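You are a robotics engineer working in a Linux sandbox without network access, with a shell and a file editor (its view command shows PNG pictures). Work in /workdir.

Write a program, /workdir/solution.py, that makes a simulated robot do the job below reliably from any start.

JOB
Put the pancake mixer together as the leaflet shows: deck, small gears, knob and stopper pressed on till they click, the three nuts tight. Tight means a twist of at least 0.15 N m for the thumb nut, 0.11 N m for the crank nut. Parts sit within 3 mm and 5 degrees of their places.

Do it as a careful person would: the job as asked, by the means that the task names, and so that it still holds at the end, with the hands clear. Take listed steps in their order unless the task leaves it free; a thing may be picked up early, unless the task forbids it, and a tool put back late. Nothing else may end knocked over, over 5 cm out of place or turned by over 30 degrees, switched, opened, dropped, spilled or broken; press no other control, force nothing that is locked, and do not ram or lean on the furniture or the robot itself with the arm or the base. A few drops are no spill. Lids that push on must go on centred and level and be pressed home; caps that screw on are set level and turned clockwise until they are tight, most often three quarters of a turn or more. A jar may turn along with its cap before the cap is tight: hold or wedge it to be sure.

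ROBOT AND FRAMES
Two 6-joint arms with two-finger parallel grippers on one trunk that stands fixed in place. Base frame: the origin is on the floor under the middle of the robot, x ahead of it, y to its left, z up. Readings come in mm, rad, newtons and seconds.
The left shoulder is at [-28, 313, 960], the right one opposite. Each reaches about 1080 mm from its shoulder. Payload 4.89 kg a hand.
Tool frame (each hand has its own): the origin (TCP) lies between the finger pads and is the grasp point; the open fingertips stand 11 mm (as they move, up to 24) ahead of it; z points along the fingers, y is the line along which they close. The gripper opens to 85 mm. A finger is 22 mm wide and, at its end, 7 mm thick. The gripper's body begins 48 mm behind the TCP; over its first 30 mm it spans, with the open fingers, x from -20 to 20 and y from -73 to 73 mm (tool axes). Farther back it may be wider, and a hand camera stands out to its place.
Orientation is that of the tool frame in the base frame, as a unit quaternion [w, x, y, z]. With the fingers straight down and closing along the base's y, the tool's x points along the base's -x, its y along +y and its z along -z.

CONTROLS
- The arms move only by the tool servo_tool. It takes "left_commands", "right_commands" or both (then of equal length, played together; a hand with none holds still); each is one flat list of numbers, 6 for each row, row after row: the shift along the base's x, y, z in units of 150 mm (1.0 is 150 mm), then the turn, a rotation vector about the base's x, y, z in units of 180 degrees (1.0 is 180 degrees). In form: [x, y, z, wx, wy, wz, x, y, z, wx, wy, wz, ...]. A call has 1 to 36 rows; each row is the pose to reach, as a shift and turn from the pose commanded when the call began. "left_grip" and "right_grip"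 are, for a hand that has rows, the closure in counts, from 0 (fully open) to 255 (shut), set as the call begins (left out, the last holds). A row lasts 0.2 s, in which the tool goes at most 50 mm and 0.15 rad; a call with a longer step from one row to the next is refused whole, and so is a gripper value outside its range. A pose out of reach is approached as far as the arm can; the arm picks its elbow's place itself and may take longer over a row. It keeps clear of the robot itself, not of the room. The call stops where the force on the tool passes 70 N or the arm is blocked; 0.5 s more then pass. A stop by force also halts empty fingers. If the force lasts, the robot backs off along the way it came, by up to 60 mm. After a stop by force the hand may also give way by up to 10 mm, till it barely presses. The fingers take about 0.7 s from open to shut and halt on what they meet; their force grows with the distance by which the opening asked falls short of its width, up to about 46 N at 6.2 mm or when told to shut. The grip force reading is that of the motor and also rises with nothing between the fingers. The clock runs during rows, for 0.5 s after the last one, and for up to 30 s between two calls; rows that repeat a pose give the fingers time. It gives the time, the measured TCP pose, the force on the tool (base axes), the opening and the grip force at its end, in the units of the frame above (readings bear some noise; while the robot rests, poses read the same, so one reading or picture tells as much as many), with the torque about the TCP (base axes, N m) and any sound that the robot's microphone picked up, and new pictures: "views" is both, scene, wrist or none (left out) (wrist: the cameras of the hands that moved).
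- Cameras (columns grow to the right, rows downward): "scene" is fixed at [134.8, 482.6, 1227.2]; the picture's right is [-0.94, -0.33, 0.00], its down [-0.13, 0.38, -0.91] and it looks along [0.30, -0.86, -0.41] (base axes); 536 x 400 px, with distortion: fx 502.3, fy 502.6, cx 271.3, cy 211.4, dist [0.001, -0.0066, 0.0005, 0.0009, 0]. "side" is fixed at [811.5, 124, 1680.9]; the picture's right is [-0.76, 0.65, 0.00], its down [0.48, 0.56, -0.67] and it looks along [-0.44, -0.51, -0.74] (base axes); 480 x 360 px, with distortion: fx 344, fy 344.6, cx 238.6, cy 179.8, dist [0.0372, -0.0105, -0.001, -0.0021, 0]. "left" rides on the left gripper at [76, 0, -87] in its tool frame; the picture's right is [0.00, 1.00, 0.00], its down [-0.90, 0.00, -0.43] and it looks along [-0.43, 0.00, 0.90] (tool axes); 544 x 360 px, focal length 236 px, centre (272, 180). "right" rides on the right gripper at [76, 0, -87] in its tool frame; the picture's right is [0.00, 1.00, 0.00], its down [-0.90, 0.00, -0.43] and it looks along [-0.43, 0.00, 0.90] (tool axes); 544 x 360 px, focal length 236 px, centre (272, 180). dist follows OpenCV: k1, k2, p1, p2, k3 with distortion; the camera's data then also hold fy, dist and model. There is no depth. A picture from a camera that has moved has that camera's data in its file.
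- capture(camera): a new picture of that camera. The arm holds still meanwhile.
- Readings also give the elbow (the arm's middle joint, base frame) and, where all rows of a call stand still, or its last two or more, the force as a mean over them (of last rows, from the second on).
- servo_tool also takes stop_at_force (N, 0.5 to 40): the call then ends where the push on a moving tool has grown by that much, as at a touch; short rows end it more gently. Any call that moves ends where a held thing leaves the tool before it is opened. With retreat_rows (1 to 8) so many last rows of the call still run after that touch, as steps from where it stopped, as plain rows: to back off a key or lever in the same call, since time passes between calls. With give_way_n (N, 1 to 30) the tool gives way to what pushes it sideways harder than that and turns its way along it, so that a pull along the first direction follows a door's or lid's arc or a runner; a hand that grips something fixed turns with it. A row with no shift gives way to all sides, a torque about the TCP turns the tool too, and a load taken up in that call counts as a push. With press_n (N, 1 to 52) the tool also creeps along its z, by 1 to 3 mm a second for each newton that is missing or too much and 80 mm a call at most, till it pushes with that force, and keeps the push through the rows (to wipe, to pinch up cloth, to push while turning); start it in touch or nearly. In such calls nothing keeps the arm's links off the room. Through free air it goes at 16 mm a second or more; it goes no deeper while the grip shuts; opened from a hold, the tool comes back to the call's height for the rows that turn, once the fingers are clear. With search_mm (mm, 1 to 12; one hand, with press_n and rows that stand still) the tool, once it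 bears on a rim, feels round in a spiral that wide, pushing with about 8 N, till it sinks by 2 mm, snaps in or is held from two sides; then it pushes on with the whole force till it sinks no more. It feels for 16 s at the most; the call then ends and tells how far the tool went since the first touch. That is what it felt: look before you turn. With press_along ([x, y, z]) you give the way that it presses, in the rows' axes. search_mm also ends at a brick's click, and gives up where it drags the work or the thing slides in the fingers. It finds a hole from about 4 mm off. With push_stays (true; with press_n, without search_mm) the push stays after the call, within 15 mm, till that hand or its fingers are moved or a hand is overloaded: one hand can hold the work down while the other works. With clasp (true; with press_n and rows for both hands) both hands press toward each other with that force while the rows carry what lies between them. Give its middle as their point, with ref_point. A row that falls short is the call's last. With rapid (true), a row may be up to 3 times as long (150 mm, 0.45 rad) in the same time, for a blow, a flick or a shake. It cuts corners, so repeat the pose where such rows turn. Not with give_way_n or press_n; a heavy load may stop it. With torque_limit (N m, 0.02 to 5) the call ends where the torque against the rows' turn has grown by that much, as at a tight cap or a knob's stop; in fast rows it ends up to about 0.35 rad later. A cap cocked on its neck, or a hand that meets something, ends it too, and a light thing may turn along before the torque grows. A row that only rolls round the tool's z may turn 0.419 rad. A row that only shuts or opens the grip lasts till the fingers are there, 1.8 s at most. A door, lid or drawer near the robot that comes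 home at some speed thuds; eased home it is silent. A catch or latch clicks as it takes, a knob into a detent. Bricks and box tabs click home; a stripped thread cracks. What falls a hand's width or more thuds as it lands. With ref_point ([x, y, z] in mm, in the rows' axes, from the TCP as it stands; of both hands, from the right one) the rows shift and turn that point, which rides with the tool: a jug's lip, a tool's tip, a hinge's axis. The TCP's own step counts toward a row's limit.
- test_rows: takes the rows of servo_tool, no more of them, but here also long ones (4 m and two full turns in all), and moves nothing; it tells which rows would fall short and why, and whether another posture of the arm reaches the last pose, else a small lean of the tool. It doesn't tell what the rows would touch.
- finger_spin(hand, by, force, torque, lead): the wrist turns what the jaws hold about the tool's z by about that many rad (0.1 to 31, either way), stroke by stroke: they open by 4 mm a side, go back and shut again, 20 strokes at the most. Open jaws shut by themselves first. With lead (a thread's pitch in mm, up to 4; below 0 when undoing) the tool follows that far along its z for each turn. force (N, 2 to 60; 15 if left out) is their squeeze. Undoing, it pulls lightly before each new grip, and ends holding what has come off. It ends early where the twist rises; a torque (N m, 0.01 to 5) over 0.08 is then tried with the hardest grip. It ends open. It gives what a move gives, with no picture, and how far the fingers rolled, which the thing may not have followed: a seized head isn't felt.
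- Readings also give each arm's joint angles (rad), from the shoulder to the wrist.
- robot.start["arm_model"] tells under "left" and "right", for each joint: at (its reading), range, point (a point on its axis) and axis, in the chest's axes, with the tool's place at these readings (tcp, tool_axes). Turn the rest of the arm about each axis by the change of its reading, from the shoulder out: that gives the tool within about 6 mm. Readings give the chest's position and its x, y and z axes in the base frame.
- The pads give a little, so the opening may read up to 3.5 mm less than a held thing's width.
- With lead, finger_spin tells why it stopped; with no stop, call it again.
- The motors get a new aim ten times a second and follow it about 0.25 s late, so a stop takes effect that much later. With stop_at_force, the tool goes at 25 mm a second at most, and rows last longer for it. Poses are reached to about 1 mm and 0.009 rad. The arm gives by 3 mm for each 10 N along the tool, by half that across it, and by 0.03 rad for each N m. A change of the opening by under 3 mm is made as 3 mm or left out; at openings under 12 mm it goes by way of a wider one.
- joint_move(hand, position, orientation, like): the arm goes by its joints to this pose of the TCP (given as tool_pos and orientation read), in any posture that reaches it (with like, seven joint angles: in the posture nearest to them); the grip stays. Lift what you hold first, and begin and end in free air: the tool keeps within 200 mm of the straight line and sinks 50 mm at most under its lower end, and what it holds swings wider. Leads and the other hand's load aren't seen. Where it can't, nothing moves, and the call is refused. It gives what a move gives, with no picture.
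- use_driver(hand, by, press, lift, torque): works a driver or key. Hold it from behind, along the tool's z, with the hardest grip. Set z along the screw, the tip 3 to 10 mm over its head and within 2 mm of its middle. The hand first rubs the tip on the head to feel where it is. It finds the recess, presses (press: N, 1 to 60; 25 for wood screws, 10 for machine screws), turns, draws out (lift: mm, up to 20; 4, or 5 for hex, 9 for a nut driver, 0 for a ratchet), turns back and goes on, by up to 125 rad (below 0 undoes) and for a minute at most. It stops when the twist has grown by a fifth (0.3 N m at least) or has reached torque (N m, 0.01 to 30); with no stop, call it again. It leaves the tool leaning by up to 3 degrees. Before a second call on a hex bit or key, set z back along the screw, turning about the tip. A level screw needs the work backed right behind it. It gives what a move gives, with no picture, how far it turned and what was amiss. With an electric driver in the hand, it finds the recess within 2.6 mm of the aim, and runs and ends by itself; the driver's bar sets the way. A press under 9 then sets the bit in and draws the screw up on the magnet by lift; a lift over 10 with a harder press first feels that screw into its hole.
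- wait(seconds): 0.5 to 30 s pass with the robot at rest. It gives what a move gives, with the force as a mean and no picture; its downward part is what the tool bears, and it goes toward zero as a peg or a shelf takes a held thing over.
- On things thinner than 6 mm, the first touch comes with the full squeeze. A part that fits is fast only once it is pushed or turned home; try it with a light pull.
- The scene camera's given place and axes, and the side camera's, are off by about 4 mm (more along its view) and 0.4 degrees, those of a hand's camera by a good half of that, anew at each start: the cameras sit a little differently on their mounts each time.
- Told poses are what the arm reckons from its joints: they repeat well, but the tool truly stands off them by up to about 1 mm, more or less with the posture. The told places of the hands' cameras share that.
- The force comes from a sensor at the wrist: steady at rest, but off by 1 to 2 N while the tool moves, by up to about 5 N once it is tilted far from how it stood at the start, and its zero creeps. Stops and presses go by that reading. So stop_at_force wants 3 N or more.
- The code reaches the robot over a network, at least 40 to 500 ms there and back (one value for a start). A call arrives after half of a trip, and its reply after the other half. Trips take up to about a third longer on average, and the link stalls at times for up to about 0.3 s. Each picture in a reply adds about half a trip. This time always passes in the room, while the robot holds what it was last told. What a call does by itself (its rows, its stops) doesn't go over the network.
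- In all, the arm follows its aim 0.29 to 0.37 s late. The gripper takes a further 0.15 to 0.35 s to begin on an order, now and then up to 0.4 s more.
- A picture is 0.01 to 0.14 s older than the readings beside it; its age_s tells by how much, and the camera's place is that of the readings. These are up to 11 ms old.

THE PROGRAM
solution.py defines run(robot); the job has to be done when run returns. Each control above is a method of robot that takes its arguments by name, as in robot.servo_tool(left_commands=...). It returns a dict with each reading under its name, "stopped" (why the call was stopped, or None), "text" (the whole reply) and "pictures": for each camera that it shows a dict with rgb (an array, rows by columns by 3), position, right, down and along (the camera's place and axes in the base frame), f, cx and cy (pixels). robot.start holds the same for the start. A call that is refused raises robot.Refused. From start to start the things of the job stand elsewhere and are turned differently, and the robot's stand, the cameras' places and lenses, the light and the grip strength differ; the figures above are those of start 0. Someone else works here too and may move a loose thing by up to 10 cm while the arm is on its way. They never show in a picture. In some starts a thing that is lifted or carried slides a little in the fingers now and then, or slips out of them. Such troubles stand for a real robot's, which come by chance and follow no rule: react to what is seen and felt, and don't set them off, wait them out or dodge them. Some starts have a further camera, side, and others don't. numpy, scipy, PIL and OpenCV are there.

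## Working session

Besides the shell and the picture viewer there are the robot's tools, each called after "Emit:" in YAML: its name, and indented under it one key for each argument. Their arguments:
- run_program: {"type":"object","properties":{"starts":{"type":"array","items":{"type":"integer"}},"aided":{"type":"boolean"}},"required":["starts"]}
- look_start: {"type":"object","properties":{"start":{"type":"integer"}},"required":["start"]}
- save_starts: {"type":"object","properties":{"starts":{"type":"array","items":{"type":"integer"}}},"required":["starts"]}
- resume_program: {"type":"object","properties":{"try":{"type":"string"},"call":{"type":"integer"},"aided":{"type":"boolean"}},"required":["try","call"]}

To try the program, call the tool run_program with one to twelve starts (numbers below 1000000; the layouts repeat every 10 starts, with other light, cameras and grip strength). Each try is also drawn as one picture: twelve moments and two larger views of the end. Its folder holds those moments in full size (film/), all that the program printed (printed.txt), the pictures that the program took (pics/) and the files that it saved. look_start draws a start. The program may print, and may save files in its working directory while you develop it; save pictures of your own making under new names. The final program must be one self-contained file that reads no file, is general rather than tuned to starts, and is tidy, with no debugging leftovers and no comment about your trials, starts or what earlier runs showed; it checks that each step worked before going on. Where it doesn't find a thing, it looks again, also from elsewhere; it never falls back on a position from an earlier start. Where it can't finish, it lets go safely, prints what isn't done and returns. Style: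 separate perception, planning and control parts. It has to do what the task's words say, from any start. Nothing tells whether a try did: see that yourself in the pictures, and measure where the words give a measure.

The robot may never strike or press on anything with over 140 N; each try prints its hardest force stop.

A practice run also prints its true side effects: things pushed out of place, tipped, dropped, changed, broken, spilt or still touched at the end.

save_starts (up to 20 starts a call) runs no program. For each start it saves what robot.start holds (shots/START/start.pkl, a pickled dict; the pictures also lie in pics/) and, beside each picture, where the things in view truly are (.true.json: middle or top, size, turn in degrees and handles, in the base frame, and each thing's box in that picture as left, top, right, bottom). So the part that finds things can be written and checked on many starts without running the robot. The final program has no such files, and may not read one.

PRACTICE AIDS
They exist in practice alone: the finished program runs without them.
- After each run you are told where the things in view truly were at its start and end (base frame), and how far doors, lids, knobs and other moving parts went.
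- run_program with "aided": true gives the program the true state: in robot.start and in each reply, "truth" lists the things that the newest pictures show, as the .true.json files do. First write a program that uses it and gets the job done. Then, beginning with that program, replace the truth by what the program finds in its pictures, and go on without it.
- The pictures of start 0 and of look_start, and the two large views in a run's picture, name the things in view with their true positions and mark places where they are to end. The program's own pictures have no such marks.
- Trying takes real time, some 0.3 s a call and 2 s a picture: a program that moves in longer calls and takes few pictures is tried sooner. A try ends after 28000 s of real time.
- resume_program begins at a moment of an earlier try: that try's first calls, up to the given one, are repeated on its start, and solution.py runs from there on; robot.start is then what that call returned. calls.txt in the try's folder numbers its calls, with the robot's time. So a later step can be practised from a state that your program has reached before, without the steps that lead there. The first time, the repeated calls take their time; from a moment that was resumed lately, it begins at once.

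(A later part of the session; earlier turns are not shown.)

View /workdir/runs/022_start68/film.png

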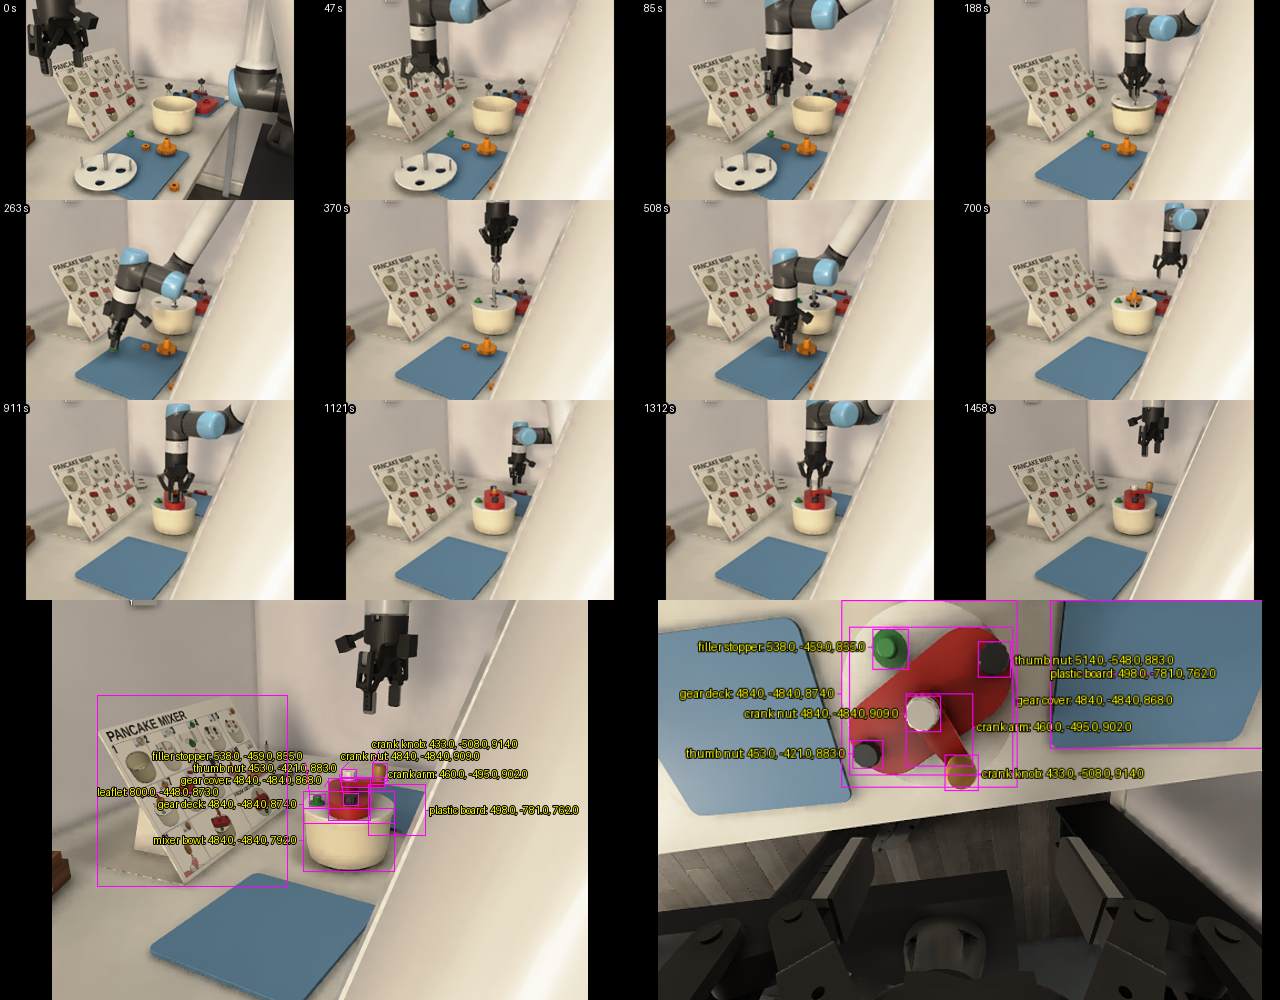

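```bash
cd /workdir && ls && cat tmp/p.sh && wc -l src/*
```

```text
build.sh
data
dev
dump.py
geo.py
keep
pics
runs
shots
solution.py
src
start0
tmp
#!/bin/sh
# p.sh run from to : compact view of a trace
sed -n "$2,$3p" runs/$1/printed.txt | sed -e "s/stopped in row \([0-9]*\) (right hand): /STOP\1 /; s/'stop_at_force'/sf/; s/'press_n'/pn/; s/'torque_limit'/tl/; s/  */ /g; s/\[ /[/g" | cut -c1-${4:-170}
   100 src/00_head.py
   164 src/10_shapes.py
    44 src/12_gripper.py
    95 src/15_parts.py
    34 src/17_steps.py
   167 src/20_fit.py
    41 src/22_camera.py
   106 src/24_colour.py
   115 src/26_room.py
   245 src/28_recognise.py
    88 src/40_kin.py
   154 src/42_scene.py
   210 src/44_grasp.py
   126 src/60_arm.py
   266 src/62_eyes.py
   229 src/64_hand.py
   232 src/70_job.py
  2416 total
```

```bash
cd /workdir && tmp/p.sh 022_start52 195 225 260; echo ------; tmp/p.sh 022_start43 232 250 260; echo -----; tmp/p.sh 022_start60 174 192 260
```

```text
[1367 #572] stroke {tl: 0.12} [561. -406.8 903.2] roll 0.34 F [0.6 -1.2 1.7] tq 0.060 op 24.0 
[1372 #573] stroke {tl: 0.12} [560.3 -406.7 902.8] roll 2.79 F [0.6 -1.3 2.2] tq 0.060 op 24.0 
[1380 #577] regrip {} [560.8 -406.6 903. ] roll -2.80 F [0.1 -0.7 -0.2] tq 0.040 op 24.4 
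[1385 #578] stroke {tl: 0.12} [561. -406.7 902.5] roll 0.35 F [0.4 -1.8 2.3] tq 0.060 op 24.4 
[1387 #579] stroke {tl: 0.12} [560.6 -406.7 902.5] roll 1.29 F [-0.5 -0.3 0.9] tq -0.100 op 24.4 STOP9 the tor 
[1394 #583] regrip {} [560.7 -406.6 902.5] roll -2.79 F [1. -0.6 -0.6] tq 0.070 op 23.6 
[1396 #584] tighten {pn: 12} [561. -406.8 902.3] roll -2.69 F [-3.3 0.1 18.3] tq 0.220 op 23.2 
[1397 #585] tighten {pn: 12} [561.3 -407.1 902.4] roll -2.63 F [-2.7 0.4 12. ] tq 0.220 op 23.2 
[1398 #586] tighten {pn: 15} [561.1 -407.1 902.3] roll -2.57 F [0. -0.3 15.3] tq 0.290 op 23.2 
[1399 #587] tighten {pn: 15} [561.2 -407.2 902.2] roll -2.51 F [0.4 -0.2 14. ] tq 0.350 op 23.2 
[1419 #596] assembly True 3 moved [0.1, 2.4] -1.5 q 0.61 true +0.2 -0.8 +0.0 tilt 0 yaw -118
[1419 #596] on seat True thumb nut [560.9 -406.2 882.2] tilt 0.9 yaw -12.5 | true +0.1 -0.8 +0.8 tilt 0 yaw -122 q 0.67 in deck [-70. -0.2 36.7] 105.0
[1419 #596] CHECK thumb nut True
The thumb nut is in place.
[1419 #596] ADVANCE crank arm (resume call 597)
[1438 #602] inspect True crank arm [441.1 -920. 756.4] tilt 22.7 yaw 2.3 | true +0.9 -0.0 +1.6 tilt 23 yaw 2 merits [105.3]
[1438 #602] take crank arm band 2 pitch 0 off -4 depth 7.0 open 24 goal [406.5 -855.8 751.7] tilt 0
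Trying again: there is no clear way for the arm.
[1459 #608] assembly True 3 moved [0.2, -0.1] 0.1 q 0.69 true +0.1 -0.7 +0.0 tilt 0 yaw -118
[1459 #608] ADVANCE crank arm (resume call 609)
[1477 #614] inspect True crank arm [441.2 -919.9 756.5] tilt 22.4 yaw 2.2 | true +0.8 -0.1 +1.5 tilt 23 yaw 2 merits [104.7]
[1477 #614] take crank arm band 2 pitch 0 off 0 depth 7.0 open 24 goal [406.5 -855.8 751.7] tilt 0
Trying again: there is no clear way for the arm.
[1497 #620] assembly True 3 moved [0.0, -0.1] -0.1 q 0.67 true +0.0 -0.6 +0.0 tilt 0 yaw -118
[1497 #620] ADVANCE crank arm (resume call 621)
[1514 #626] inspect True crank arm [441.3 -920. 756.7] tilt 22.7 yaw 2.3 | true +0.7 -0.0 +1.3 tilt 23 yaw 2 merits [105.3]
[1514 #626] take crank arm band 2 pitch 0 off -4 depth 7.0 open 24 goal [406.5 -855.8 751.7] tilt 0
[1536 #632] take {} [471.5 -924.6 779.5] roll 0.11 F [1.8 -2. -1.4] tq 0.110 op 9.6 
[1548 #639] put_down {sf: 5.0} [457.8 -838.5 786.1] roll 0.01 F [0.2 -0.5 -0.1] tq 0.030 op 9.6 STOP10 the fo 
[1551 #641] ADVANCE crank arm (resume call 642)
[1568 #647] inspect True crank arm [431.3 -849.2 762.7] tilt 0.0 yaw 14.6 | true -0.3 -0.8 +0.3 tilt 0 yaw 15 merits [109.1]
------
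[1514 #628] assembly True 3 moved [-0.2, -0.2] 0.0 q 0.55 true +0.3 +0.4 -0.0 tilt 0 yaw -63
[1514 #628] crank crank arm [598.1 -429.4 901.9] tilt 2.1 yaw 27.3 | true -0.1 +0.4 +0.1 tilt 2 yaw 27 in deck 90.0
[1532 #634] inspect True knob [633.7 -721.2 752.5] tilt 77.9 yaw -15.6 | true +1.3 +0.2 +0.5 tilt 79 yaw -104 merits [106.1]
[1532 #634] take knob band 0 pitch 75 off 0 depth 7.0 open 40.5 goal [583.7 -791.3 761.9] tilt 78
[1547 #639] take {} [638.9 -722.3 769.6] roll -0.54 F [-0.5 0. 0.2] tq 0.000 op 26.9 
[1562 #646] put_down {sf: 5.0} [578. -809.5 778.8] roll 1.00 F [0. 0.6 0.9] tq -0.010 op 26.9 STOP10 the fo 
[1581 #654] assembly True 3 moved [-0.0, 0.1] -0.0 q 0.62 true +0.4 +0.4 -0.0 tilt 0 yaw -63
[1581 #654] crank crank arm [598. -429.3 902. ] tilt 2.1 yaw 27.2 | true +0.0 +0.3 +0.0 tilt 2 yaw 27 in deck 89.9
[1581 #654] ADVANCE knob (resume call 655)
[1600 #660] inspect True knob [576.2 -802.9 761.3] tilt 79.2 yaw -16.8 | true -0.2 -1.1 -0.3 tilt 80 yaw 157 merits [105.9]
[1600 #660] take knob band 0 pitch 45 off -4 depth 7.0 open 40.5 goal [568.2 -809.3 751.7] tilt 0
Trying again: there is no clear way for the arm.
[1620 #666] assembly True 3 moved [0.1, 0.2] -0.1 q 0.67 true +0.2 +0.2 -0.0 tilt 0 yaw -63
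[1620 #666] crank crank arm [598.2 -429.2 901.7] tilt 2.3 yaw 27.3 | true -0.2 +0.2 +0.3 tilt 2 yaw 27 in deck 90.1
[1620 #666] ADVANCE knob (resume call 667)
[1638 #672] inspect True knob [576.2 -803. 761.5] tilt 79.1 yaw -17.1 | true -0.2 -1.0 -0.5 tilt 80 yaw 157 merits [100.9]
[1638 #672] take knob band 0 pitch 45 off -4 depth 7.0 open 40.5 goal [568.2 -809.3 751.7] tilt 0
[1650 #677] take {} [572.3 -812.4 778.6] roll 0.80 F [-1.3 0.6 0.3] tq -0.120 op 25.9 
[1666 #684] put_down {sf: 5.0} [558.5 -797.9 777.1] roll -0.00 F [-1.2 3.5 -0.3] tq -0.140 op 25.9 STOP10 the fo 
-----
The thumb nut is in place.
[1173 #501] ADVANCE crank arm (resume call 502)
[1191 #507] inspect True crank arm [506.5 -860.9 762.1] tilt 12.1 yaw -92.3 | true +0.5 -0.1 -0.1 tilt 12 yaw -92 merits [103.2]
[1191 #531] take crank arm band 0 pitch 0 off 0 depth 4.5 open 44 goal [355.4 -778. 751.7] tilt 0
[1214 #536] take {} [506.9 -838.6 778.4] roll 0.58 F [0.3 0.9 0.4] tq -0.010 op 29.5 
[1228 #543] put_down {sf: 5.0} [355.7 -778.2 774. ] roll -0.12 F [-0.7 1.1 0.8] tq 0.010 op 29.5 STOP9 the for 
[1231 #545] ADVANCE crank arm (resume call 546)
[1247 #551] inspect True crank arm [368.3 -799.7 762.7] tilt 0.0 yaw -60.3 | true +0.7 -0.3 +0.3 tilt 0 yaw -60 merits [111.3]
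[1247 #552] take crank arm band 0 pitch 0 off 0 depth 4.5 open 44 goal [429. -408.2 887.2] tilt 0
[1262 #557] take {} [356.4 -778. 773.5] roll -0.12 F [-0.1 0.6 0.6] tq 0.010 op 29.5 
Trying again: there is no clear way for the arm.
[1278 #566] put_down {sf: 5.0} [355.7 -778.3 773.7] roll -0.13 F [-0.1 0.5 0.2] tq 0.010 op 29.5 STOP8 the for 
[1295 #574] assembly True 3 moved [-0.5, -0.1] 0.1 q 0.67 true +0.4 +0.3 -0.0 tilt 0 yaw 60
[1295 #574] ADVANCE crank arm (resume call 575)
[1313 #580] inspect True crank arm [368.2 -799.8 762.7] tilt 0.0 yaw -60.5 | true +0.8 -0.2 +0.3 tilt 0 yaw -60 merits [114.6]
[1313 #581] take crank arm band 0 pitch 0 off 0 depth 4.5 open 44 goal [428.6 -408.3 887.2] tilt 0
[1328 #586] take {} [355.2 -778.7 773.7] roll -0.12 F [-0.4 0.8 0.4] tq 0.000 op 29.5 
[1352 #596] lower_into {sf: 5.0} [428.9 -408.5 912.7] roll -2.94 F [-0.9 0.9 0. ] tq 0.000 op 29.5 STOP13 the fo 
[1352 #596] at [0. -0.2 0.5]
```

```bash
cd /workdir && cat src/00_head.py src/40_kin.py src/42_scene.py src/60_arm.py
```

```text
"""Puts the pancake mixer together in the leaflet's order, with the right hand and its camera.

Lengths are in mm and angles in rad. A pose is a 4 x 4 matrix. A part's own frame has its origin
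in the middle of its underside and its z along the axis on which it is fitted.
"""
import contextlib
import functools
import itertools
from dataclasses import dataclass, replace

import cv2
import numpy as np
from scipy import ndimage
from scipy.spatial.transform import Rotation

# ======================================================================================
# Geometry
# ======================================================================================

EX, EY, EZ = np.eye(3)
rad = np.radians


class Trouble(Exception):
    """A step did not work as planned."""


class Lost(Trouble):
    """A part was not found anywhere."""


def unit(v):
    v = np.asarray(v, float)
    return v / np.maximum(np.linalg.norm(v, axis=-1, keepdims=True), 1e-9)


def turn(vector):
    return Rotation.from_rotvec(vector).as_matrix()


def turn_between(a, b):
    """The rotation vector that takes the orientation of pose a to that of pose b."""
    return Rotation.from_matrix(b[:3, :3] @ a[:3, :3].T).as_rotvec()


def swing(a, b):
    """The smallest rotation that takes direction a to direction b."""
    axis = np.cross(a, b)
    if np.linalg.norm(axis) < 1e-9:
        axis = np.cross(a, EX if abs(a[0]) < 0.9 else EY)
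    return turn(unit(axis) * angle(a, b))


def angle(a, b):
    return np.arccos(np.clip(np.sum(unit(a) * unit(b), axis=-1), -1, 1))


def wrap(a, period=2 * np.pi):
    return (a + period / 2) % period - period / 2


def heading(a):
    return np.array([np.cos(a), np.sin(a), 0.0])


def pose(position=(0, 0, 0), rotation=None):
    matrix = np.eye(4)
    matrix[:3, 3] = position
    if rotation is not None:
        matrix[:3, :3] = rotation
    return matrix


def level(position, yaw=0.0):
    return pose(position, turn(EZ * yaw))


def shifted(matrix, shift):
    return pose(matrix[:3, 3] + shift, matrix[:3, :3])


def inverse(matrix):
    return pose(-matrix[:3, :3].T @ matrix[:3, 3], matrix[:3, :3].T)


def apply(matrix, points):
    return np.asarray(points, float) @ matrix[:3, :3].T + matrix[:3, 3]


def yaw_of(matrix):
    return np.arctan2(matrix[1, 0], matrix[0, 0])


def tilt_of(matrix):
    return angle(matrix[:3, 2], EZ)


def grid(*axes):
    return np.stack(np.meshgrid(*axes, indexing="ij"), -1).reshape(-1, len(axes)).astype(float)


# ======================================================================================
# Planning: reach, clearance and routes
# ======================================================================================


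class Kinematics:
    """Closed-form model of the right arm with its elbow up, measured from the robot's arm model."""

    def __init__(self, start):
        model = start["arm_model"]["right"]
        point = np.array(model["point"]) + start["chest position"]
        axis = np.array(model["axis"])
        tcp = np.array(model["tcp"]) + start["chest position"]

        def across(v, direction):
            return np.linalg.norm(v - (v @ direction) * direction)

        self.base = point[0]
        self.upper = across(point[3] - point[1], axis[1])
        self.fore = across(point[4] - point[3], axis[1])
        self.side = abs((point[5] - point[0]) @ axis[1])
        self.wrist = abs((point[6] - point[5]) @ axis[5])
        self.hand = abs((tcp - point[5]) @ axis[6])
        self.elbow_range = (model["range"][3][0] + 0.25, model["range"][3][1] - 0.12)
        self.roll_limit = model["range"][6][1] - 0.08

    def _frame(self, position, direction):
        """The wrist's middle, the arm's forward and sideways directions, and the tool's x at zero roll."""
        centre = position - self.hand * direction
        offset = centre - self.base
        reach = np.maximum(np.hypot(offset[..., 0], offset[..., 1]), self.side + 1)
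        pan = np.arctan2(offset[..., 1], offset[..., 0]) - np.arcsin(self.side / reach)
        forward = np.stack([np.cos(pan), np.sin(pan), 0 * pan], -1)
        sideways = np.cross(EZ, forward)
        return centre, forward, sideways, unit(np.cross(sideways, direction))

    def roll(self, tools):
        """The angle of the last joint."""
        direction = tools[..., :3, 2]
        neutral = self._frame(tools[..., :3, 3], direction)[3]
        x = tools[..., :3, 0]
        return np.arctan2(np.sum(np.cross(neutral, x) * direction, -1), np.sum(neutral * x, -1))

    def tool(self, position, direction, roll):
        """The tool pose with its z along direction and the last joint at roll."""
        direction = unit(direction)
        x = turn(direction * roll) @ self._frame(np.asarray(position, float), direction)[3]
        return pose(position, np.column_stack([x, np.cross(direction, x), direction]))

    def solve(self, tools):
        """Whether each pose is within reach, and the middles of the balls that cover the arm's links."""
        position, direction = tools[..., :3, 3], tools[..., :3, 2]
        centre, forward, sideways, neutral = self._frame(position, direction)
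        wrist = centre + self.wrist * neutral
        out, up = np.sum((wrist - self.base) * forward, -1), wrist[..., 2] - self.base[2]
        cosine = (out ** 2 + up ** 2 - self.upper ** 2 - self.fore ** 2) / (2 * self.upper * self.fore)
        bend = np.arccos(np.clip(cosine, -1, 1))
        lift = np.arctan2(up, out) + np.arctan2(self.fore * np.sin(bend), self.upper + self.fore * np.cos(bend))
        elbow = self.base + self.upper * (np.cos(lift)[..., None] * forward + np.sin(lift)[..., None] * EZ)
        knuckle = wrist - self.side * sideways
        reachable = ((bend > self.elbow_range[0]) & (bend < self.elbow_range[1]) & (out > 0)
                     & (np.abs(self.roll(tools)) < self.roll_limit)
                     & (np.abs(np.sum(sideways * direction, -1)) < 0.9))
        links = [(elbow + self.side * sideways, elbow, 2), (elbow, knuckle, 7), (knuckle - 20 * sideways, wrist, 3),
                 (wrist + 15 * neutral, centre, 2), (centre - 15 * direction, centre + 90 * direction, 3)]
        return reachable, np.stack([a + t * (b - a) for a, b, n in links for t in np.linspace(0, 1, n)], -2)

    def path(self, start, end):
        """Poses from start to end, one servo row apart, along which the last joint stays in its range."""
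        ends = np.array([start, end])
        rolls, offsets = self.roll(ends), ends[:, :3, 3] - self.base
        bearings = np.arctan2(offsets[:, 1], offsets[:, 0])
        radii = np.hypot(offsets[:, 0], offsets[:, 1])

        def at(t):
            arc = self.base + np.interp(t, (0, 1), radii) * heading(np.interp(t, (0, 1), bearings))
            position = (1 - t) * start[:3, 3] + t * end[:3, 3]
            if abs(bearings[1] - bearings[0]) > 0.5:
                position[:2] = arc[:2]
            return self.tool(position, (1 - t) * start[:3, 2] + t * end[:3, 2], np.interp(t, (0, 1), rolls))

        probe = [at(t) for t in np.linspace(0, 1, 9)]
        pace = max(max(np.linalg.norm(b[:3, 3] - a[:3, 3]) / 42, np.linalg.norm(turn_between(a, b)) / 0.13)
                   for a, b in zip(probe, probe[1:]))
        count = max(1, int(np.ceil(8 * pace)))
        return [at(t) for t in np.arange(1, count + 1) / count]



class Scene:
    """All that is known to stand on or near the table."""
    ARM_RADIUS = 58.0
    CLUTTER_BEHIND, CLUTTER_HEIGHT = 85.0, 190.0

    def __init__(self):
        self.things, self.leaflet, self.wall, self.row = [], None, None, None
        self.idle_arm, self.unexplored, self.failed_grasps = np.zeros((0, 3)), 100.0, []

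    def of(self, kind, fitted=None):
        return [thing for thing in self.things if thing.kind is kind and fitted in (None, thing.fitted)]

    def but(self, *things):
        return [thing for thing in self.things if thing not in things]

    def leaflet_distance(self, points):
        if self.leaflet is None:
            return np.full(points.shape[:-1], np.inf)
        x, y, z = np.moveaxis(apply(inverse(self.leaflet), points), -1, 0)
        front = z * np.sin(LEAFLET_LEAN) - y * np.cos(LEAFLET_LEAN)
        return np.max([front, np.abs(x) - LEAFLET_HALF, z - LEAFLET_HEIGHT], 0) - 4

    def wall_distance(self, points):
        if self.wall is None:
            return np.full(points.shape[:-1], np.inf)
        return (self.wall[:3, 3] - points) @ self.wall[:3, 0] - 12

    def room_distance(self, points):
        """The distance from the table with its unexplored layer, the leaflet, the wall and the idle arm."""
        found = np.min([points[..., 2] - TABLE - self.unexplored, self.leaflet_distance(points), self.wall_distance(points)], 0)
        if len(self.idle_arm) and points[..., 1].max() > self.idle_arm[:, 1].min() - 200:
            found = np.minimum(found, np.linalg.norm(points[..., None, :] - self.idle_arm, axis=-1).min(-1) - 100)
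        return found

    def clutter_distance(self, points):
        """The distance from the strip beside the leaflet, where things stand that are not part of the job."""
        if self.leaflet is None:
            return np.full(points.shape[:-1], np.inf)
        depth = (points - self.leaflet[:3, 3]) @ self.row[:3, 1]
        return np.maximum(self.CLUTTER_BEHIND - depth, points[..., 2] - TABLE - self.CLUTTER_HEIGHT)

    def gaps(self, points, skip=(), enough=30.0):
        """How far the points are from each thing that comes nearer than enough."""
        for thing in self.but(*skip):
            local = apply(inverse(thing.pose), points)
            near = np.all(np.abs(local - thing.shape.middle) < thing.shape.half_size + enough, axis=1)
            if near.any():
                yield thing, thing.shape.distance(local[near]).min()

    def clearance(self, points, skip=(), enough=30.0):
        """The least distance of the points from everything but the things to skip."""
        return min([self.room_distance(points).min(), enough] + [gap for _, gap in self.gaps(points, skip, enough)])

    def may_hold_parts(self, points):
        """Which places lie near the boards, in front of the leaflet and off the wall."""
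        x, y, _ = np.moveaxis(apply(inverse(self.leaflet), points), -1, 0)
        near = np.min([board.distance(points) for board in self.of(BOARD)], axis=0) < 260
        clear = (self.clutter_distance(points) > 5) & (self.wall_distance(points) > 25)
        return near & clear & ((np.abs(x) > LEAFLET_HALF) | (y < 10))

    def assembly(self):
        return [thing for thing in self.things if thing.fitted]

    def move_assembly(self, base, placed):
        """Moves all that is fitted together, so that its base comes to the pose."""
        pivot = base.pose[:3, 3]
        twist = np.r_[placed[:3, 3] - pivot, turn_between(base.pose, placed)]
        for thing in self.assembly():
            thing.pose = twisted(thing.pose, pivot, twist)


class Planner:
    """Chooses poses and routes for the right hand that are within reach and clear of the scene."""

    def __init__(self, kinematics, scene):
        self.kinematics, self.scene = kinematics, scene

    def body_room(self, tool, opening, skip=()):
        """The room that the arm and the hand's body have, beyond a margin."""
        reachable, links = self.kinematics.solve(tool)
        if not reachable:
            return -np.inf
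        scene, hand = self.scene, apply(tool, gripper_points(round(opening))[1])
        arm = min(scene.clearance(links, skip, 110), scene.clutter_distance(links).min()) - scene.ARM_RADIUS
        return min(arm - 8, scene.clearance(hand, skip, 40) - 4, scene.clutter_distance(hand).min())

    def room(self, tool, openings, load=None):
        """The room that arm, fingers and load have, at any of the openings and even if the load slides."""
        points = [gripper_points(round(opening))[0] for opening in openings]
        if load:
            points += [apply(shifted(load.held, slide * EZ), load.kind.shape.skin) for slide in (0, load.slack)]
        return min(self.body_room(tool, max(openings)), self.scene.clearance(apply(tool, np.vstack(points))))

    def raised(self, tool, height):
        """The pose lifted to a height, and drawn in towards the robot if need be to stay within reach."""
        inward = unit(np.r_[(self.kinematics.base - tool[:3, 3])[:2], 0])
        for pull in (0, 20, -20, 45, -45, 80, 120, 180):
            above = shifted(tool, max(height - tool[2, 3], 0) * EZ + pull * inward)
            if self.kinematics.solve(above)[0]:
                break
        return above

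    def route(self, start, goal, openings, load=None):
        """The legs of the lowest clear way from start to goal, each a list of poses one servo row apart."""
        def room_along(begin, leg):
            between = [shifted(b, (a[:3, 3] - b[:3, 3]) / 2) for a, b in zip([begin] + leg, leg)]
            return min(self.room(tool, openings, load) for tool in leg + between)

        at_start, at_goal = (min(self.room(tool, openings, load), 12) - 3 for tool in (start, goal))
        straight = self.kinematics.path(start, goal)
        if room_along(start, straight) > 18:
            return [straight]
        for height in np.arange(max(start[2, 3], goal[2, 3]), TABLE + 460, 25):
            stops = [start, self.raised(start, height), self.raised(goal, height), goal]
            legs = [self.kinematics.path(a, b) for a, b in zip(stops, stops[1:])]
            if all(room_along(stops[i], legs[i]) >= need for i, need in ((1, 18), (2, at_goal), (0, at_start))):
                return [leg for a, leg in zip(stops, legs) if not np.allclose(a, leg[-1], atol=1e-3)]
        raise Trouble("there is no clear way for the arm")

    def viewpoints(self, mount, now, target, distance, count, spread=12.0, leans=(0.0, 0.35, 0.7), skip=()):
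        """Tool poses from which the camera sees the target from different sides, in a handy order."""
        kinematics = self.kinematics
        outward = np.arctan2(*(target - kinematics.base)[1::-1])
        probes = target + spread * np.vstack([EZ * 0, EX, -EX, EY, -EY])
        screens = [thing for thing in self.scene.but(*skip) if thing.kind is not BOARD and thing.distance(target) < 200]
        options = []
        for lean, side, roll, more in itertools.product(leans, (0, 1.6, -1.6), np.arange(-2.7, 2.8, 0.45), (0, 45, 100)):
            if lean or not side:
                direction, position = np.sin(lean) * heading(outward + side) - np.cos(lean) * EZ, target
                for _ in range(3):
                    tool = kinematics.tool(position, direction, roll)
                    position = target - tool[:3, :3] @ apply(mount, (0, -0.06 * distance, distance + more))
                options.append((0.004 * more + 0.25 * lean + 0.02 * abs(roll), kinematics.tool(position, direction, roll)))
        costs, tools = (np.array(column) for column in zip(*options))
        eyes = (tools @ mount)[:, :3, 3]
        rays = unit(eyes - target)
        costs += np.where(kinematics.solve(tools)[0], 2 * np.maximum(angle(rays, EZ) - 0.75, 0), np.inf)
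        chosen, apart, checked = [], np.full(len(tools), 0.8), set()
        while len(chosen) < count and np.isfinite(costs).any():
            best = np.argmin(costs - apart)
            if best in checked:
                chosen.append(tools[best])
                costs[best], apart = np.inf, np.minimum(apart, angle(rays, rays[best]))
            elif self.room(tools[best], [OPEN]) < 20:
                costs[best] = np.inf
            else:
                costs[best] += np.any([thing.hides(probes, eyes[best]) for thing in screens] or [[0]], 0).mean()
                checked.add(best)
        chosen.sort(key=kinematics.roll)
        if chosen and abs(kinematics.roll(now) - kinematics.roll(chosen[0])) > abs(kinematics.roll(now) - kinematics.roll(chosen[-1])):
            chosen.reverse()
        return chosen

# ======================================================================================
# Control: the arm
# ======================================================================================

COMPLIANCE = np.array([0.15, 0.15, 0.3])


def pose_in(reading, side):
    w, x, y, z = reading[side + "_orientation"]
    return pose(reading[side + "_tool_pos"], Rotation.from_quat([x, y, z, w]).as_matrix())


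def rows_from(origin, tools):
    return [float(value) for tool in tools
            for value in np.r_[(tool[:3, 3] - origin[:3, 3]) / 150, turn_between(origin, tool) / np.pi]]


def counts_for(opening):
    return int(np.interp(opening, (0, 8.4, 18.4, 24.8, 32.4, 45.2, 54.8, 72.4, 85), (255, 230, 200, 180, 160, 120, 90, 40, 0)))


class Arm:
    """Moves the right hand, and keeps its newest readings and what the microphone has heard."""

    def __init__(self, robot):
        self.robot, self.reading, self.sounds = robot, robot.start, []
        self.kinematics, self.camera = Kinematics(robot.start), HandCamera()

    @property
    def tool(self):
        return pose_in(self.reading, "right")

    @property
    def opening(self):
        return self.reading["right_opening"]

    @property
    def force(self):
        return np.array(self.reading["right_force"])

    @property
    def twist(self):
        return self.reading["right_torque"][2]

    def clicked(self):
        return any(word in sound for sound in self.sounds for word in ("snap", "click"))

    def servo(self, rows, grip=None, **options):
        """One call of the servo; returns why it stopped early, if it did."""
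        if grip is not None:
            options["right_grip"] = counts_for(grip)
        try:
            self.reading = self.robot.servo_tool(right_commands=rows, **options)
        except self.robot.Refused as refusal:
            raise Trouble(f"the robot refused a move: {refusal}") from refusal
        self.sounds += [line for line in self.reading["text"].splitlines() if "heard" in line]
        return self.reading["stopped"]

    def meets_itself(self, tool):
        """Whether the robot's body or its other arm is in the way of a pose or of the approach to it."""
        kinematics = self.kinematics
        if np.hypot(*kinematics.solve(tool)[1][:, :2].T).min() > 300:
            return False
        goal = kinematics.tool(tool[:3, 3], tool[:3, 2], kinematics.roll(self.tool))
        tools = kinematics.path(self.tool, goal @ pose((0, 0, -APPROACH)))[::-3][::-1] + [goal]
        try:
            return "would meet" in self.robot.test_rows(right_commands=rows_from(self.tool, tools))["text"]
        except self.robot.Refused:
            return False

    def stay(self, rows=1, **options):
        return self.servo([0.0] * 6 * rows, **options)

    def grip(self, opening):
        self.stay(grip=opening)

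    def follow(self, legs, **options):
        """Plays the legs of a route, with a short rest at each corner; returns why it stopped early, if it did."""
        tools = [tool for leg in legs for tool in leg + leg[-1:] * 2][:-1]
        while tools:
            origin = self.tool
            turns = np.cumsum([np.linalg.norm(turn_between(a, b)) for a, b in zip([origin] + tools, tools)])
            count = min(36, int(np.sum(turns < 2.9)))
            stopped = self.servo(rows_from(origin, tools[:count]), **options)
            if stopped:
                return stopped
            if np.linalg.norm(self.tool[:3, 3] - tools[count - 1][:3, 3]) > 6:
                return "the hand fell short of its aim"
            tools = tools[count:]
        return None

    def move(self, goal, **options):
        return self.follow([self.kinematics.path(self.tool, goal)], **options)

    def feel(self, goal, force, pace=2.5):
        """Goes slowly to the goal, by `pace` in each row; returns whether it met something on the way."""
        origin = self.tool
        count = int(np.clip(np.linalg.norm((goal - origin)[:3, 3]) / pace + 1, 1, 35))
        rows = np.outer(np.minimum(np.arange(1, count + 2) / count, 1), rows_from(origin, [goal]))
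        return bool(self.servo(rows.ravel().tolist(), stop_at_force=force))

    def ease(self, free=0.0):
        """Gives way till the force is back at what it reads when the hand is free."""
        self.servo([*(COMPLIANCE * (self.force - free) / 150), 0.0, 0.0, 0.0])

    def roll(self, by, shift=np.zeros(3), pace=0.4, **options):
        """Turns the hand clockwise as seen from above."""
        count = int(abs(by) / pace) + 1
        return self.servo(np.outer(np.arange(1, count + 1) / count, np.r_[shift / 150, -by / np.pi * EZ]).ravel().tolist(), **options)

    def look(self):
        self.stay(views="wrist")
        return self.camera.view(self.reading["pictures"]["right"], self.tool, self.opening)

    def park_left(self):
        """Takes the left hand out of the way; returns points along that arm."""
        origin = pose_in(self.reading, "left")
        above = shifted(origin, max(TABLE + 380 - origin[2, 3], 0) * EZ)
        aside = pose((380, 560, TABLE + 440), origin[:3, :3])
        tools = [shifted(a, share * (b - a)[:3, 3]) for a, b, count in ((origin, above, 5), (above, aside, 26))
                 for share in np.arange(1, count + 1) / count]
        self.reading = self.robot.servo_tool(left_commands=rows_from(origin, tools))
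        hand = pose_in(self.reading, "left")
        joints = [hand[:3, 3], apply(hand, (0, 0, -280)), np.array(self.reading["left_elbow"])]
        return np.vstack([np.linspace(a, b, 5) for a, b in zip(joints, joints[1:])])
```

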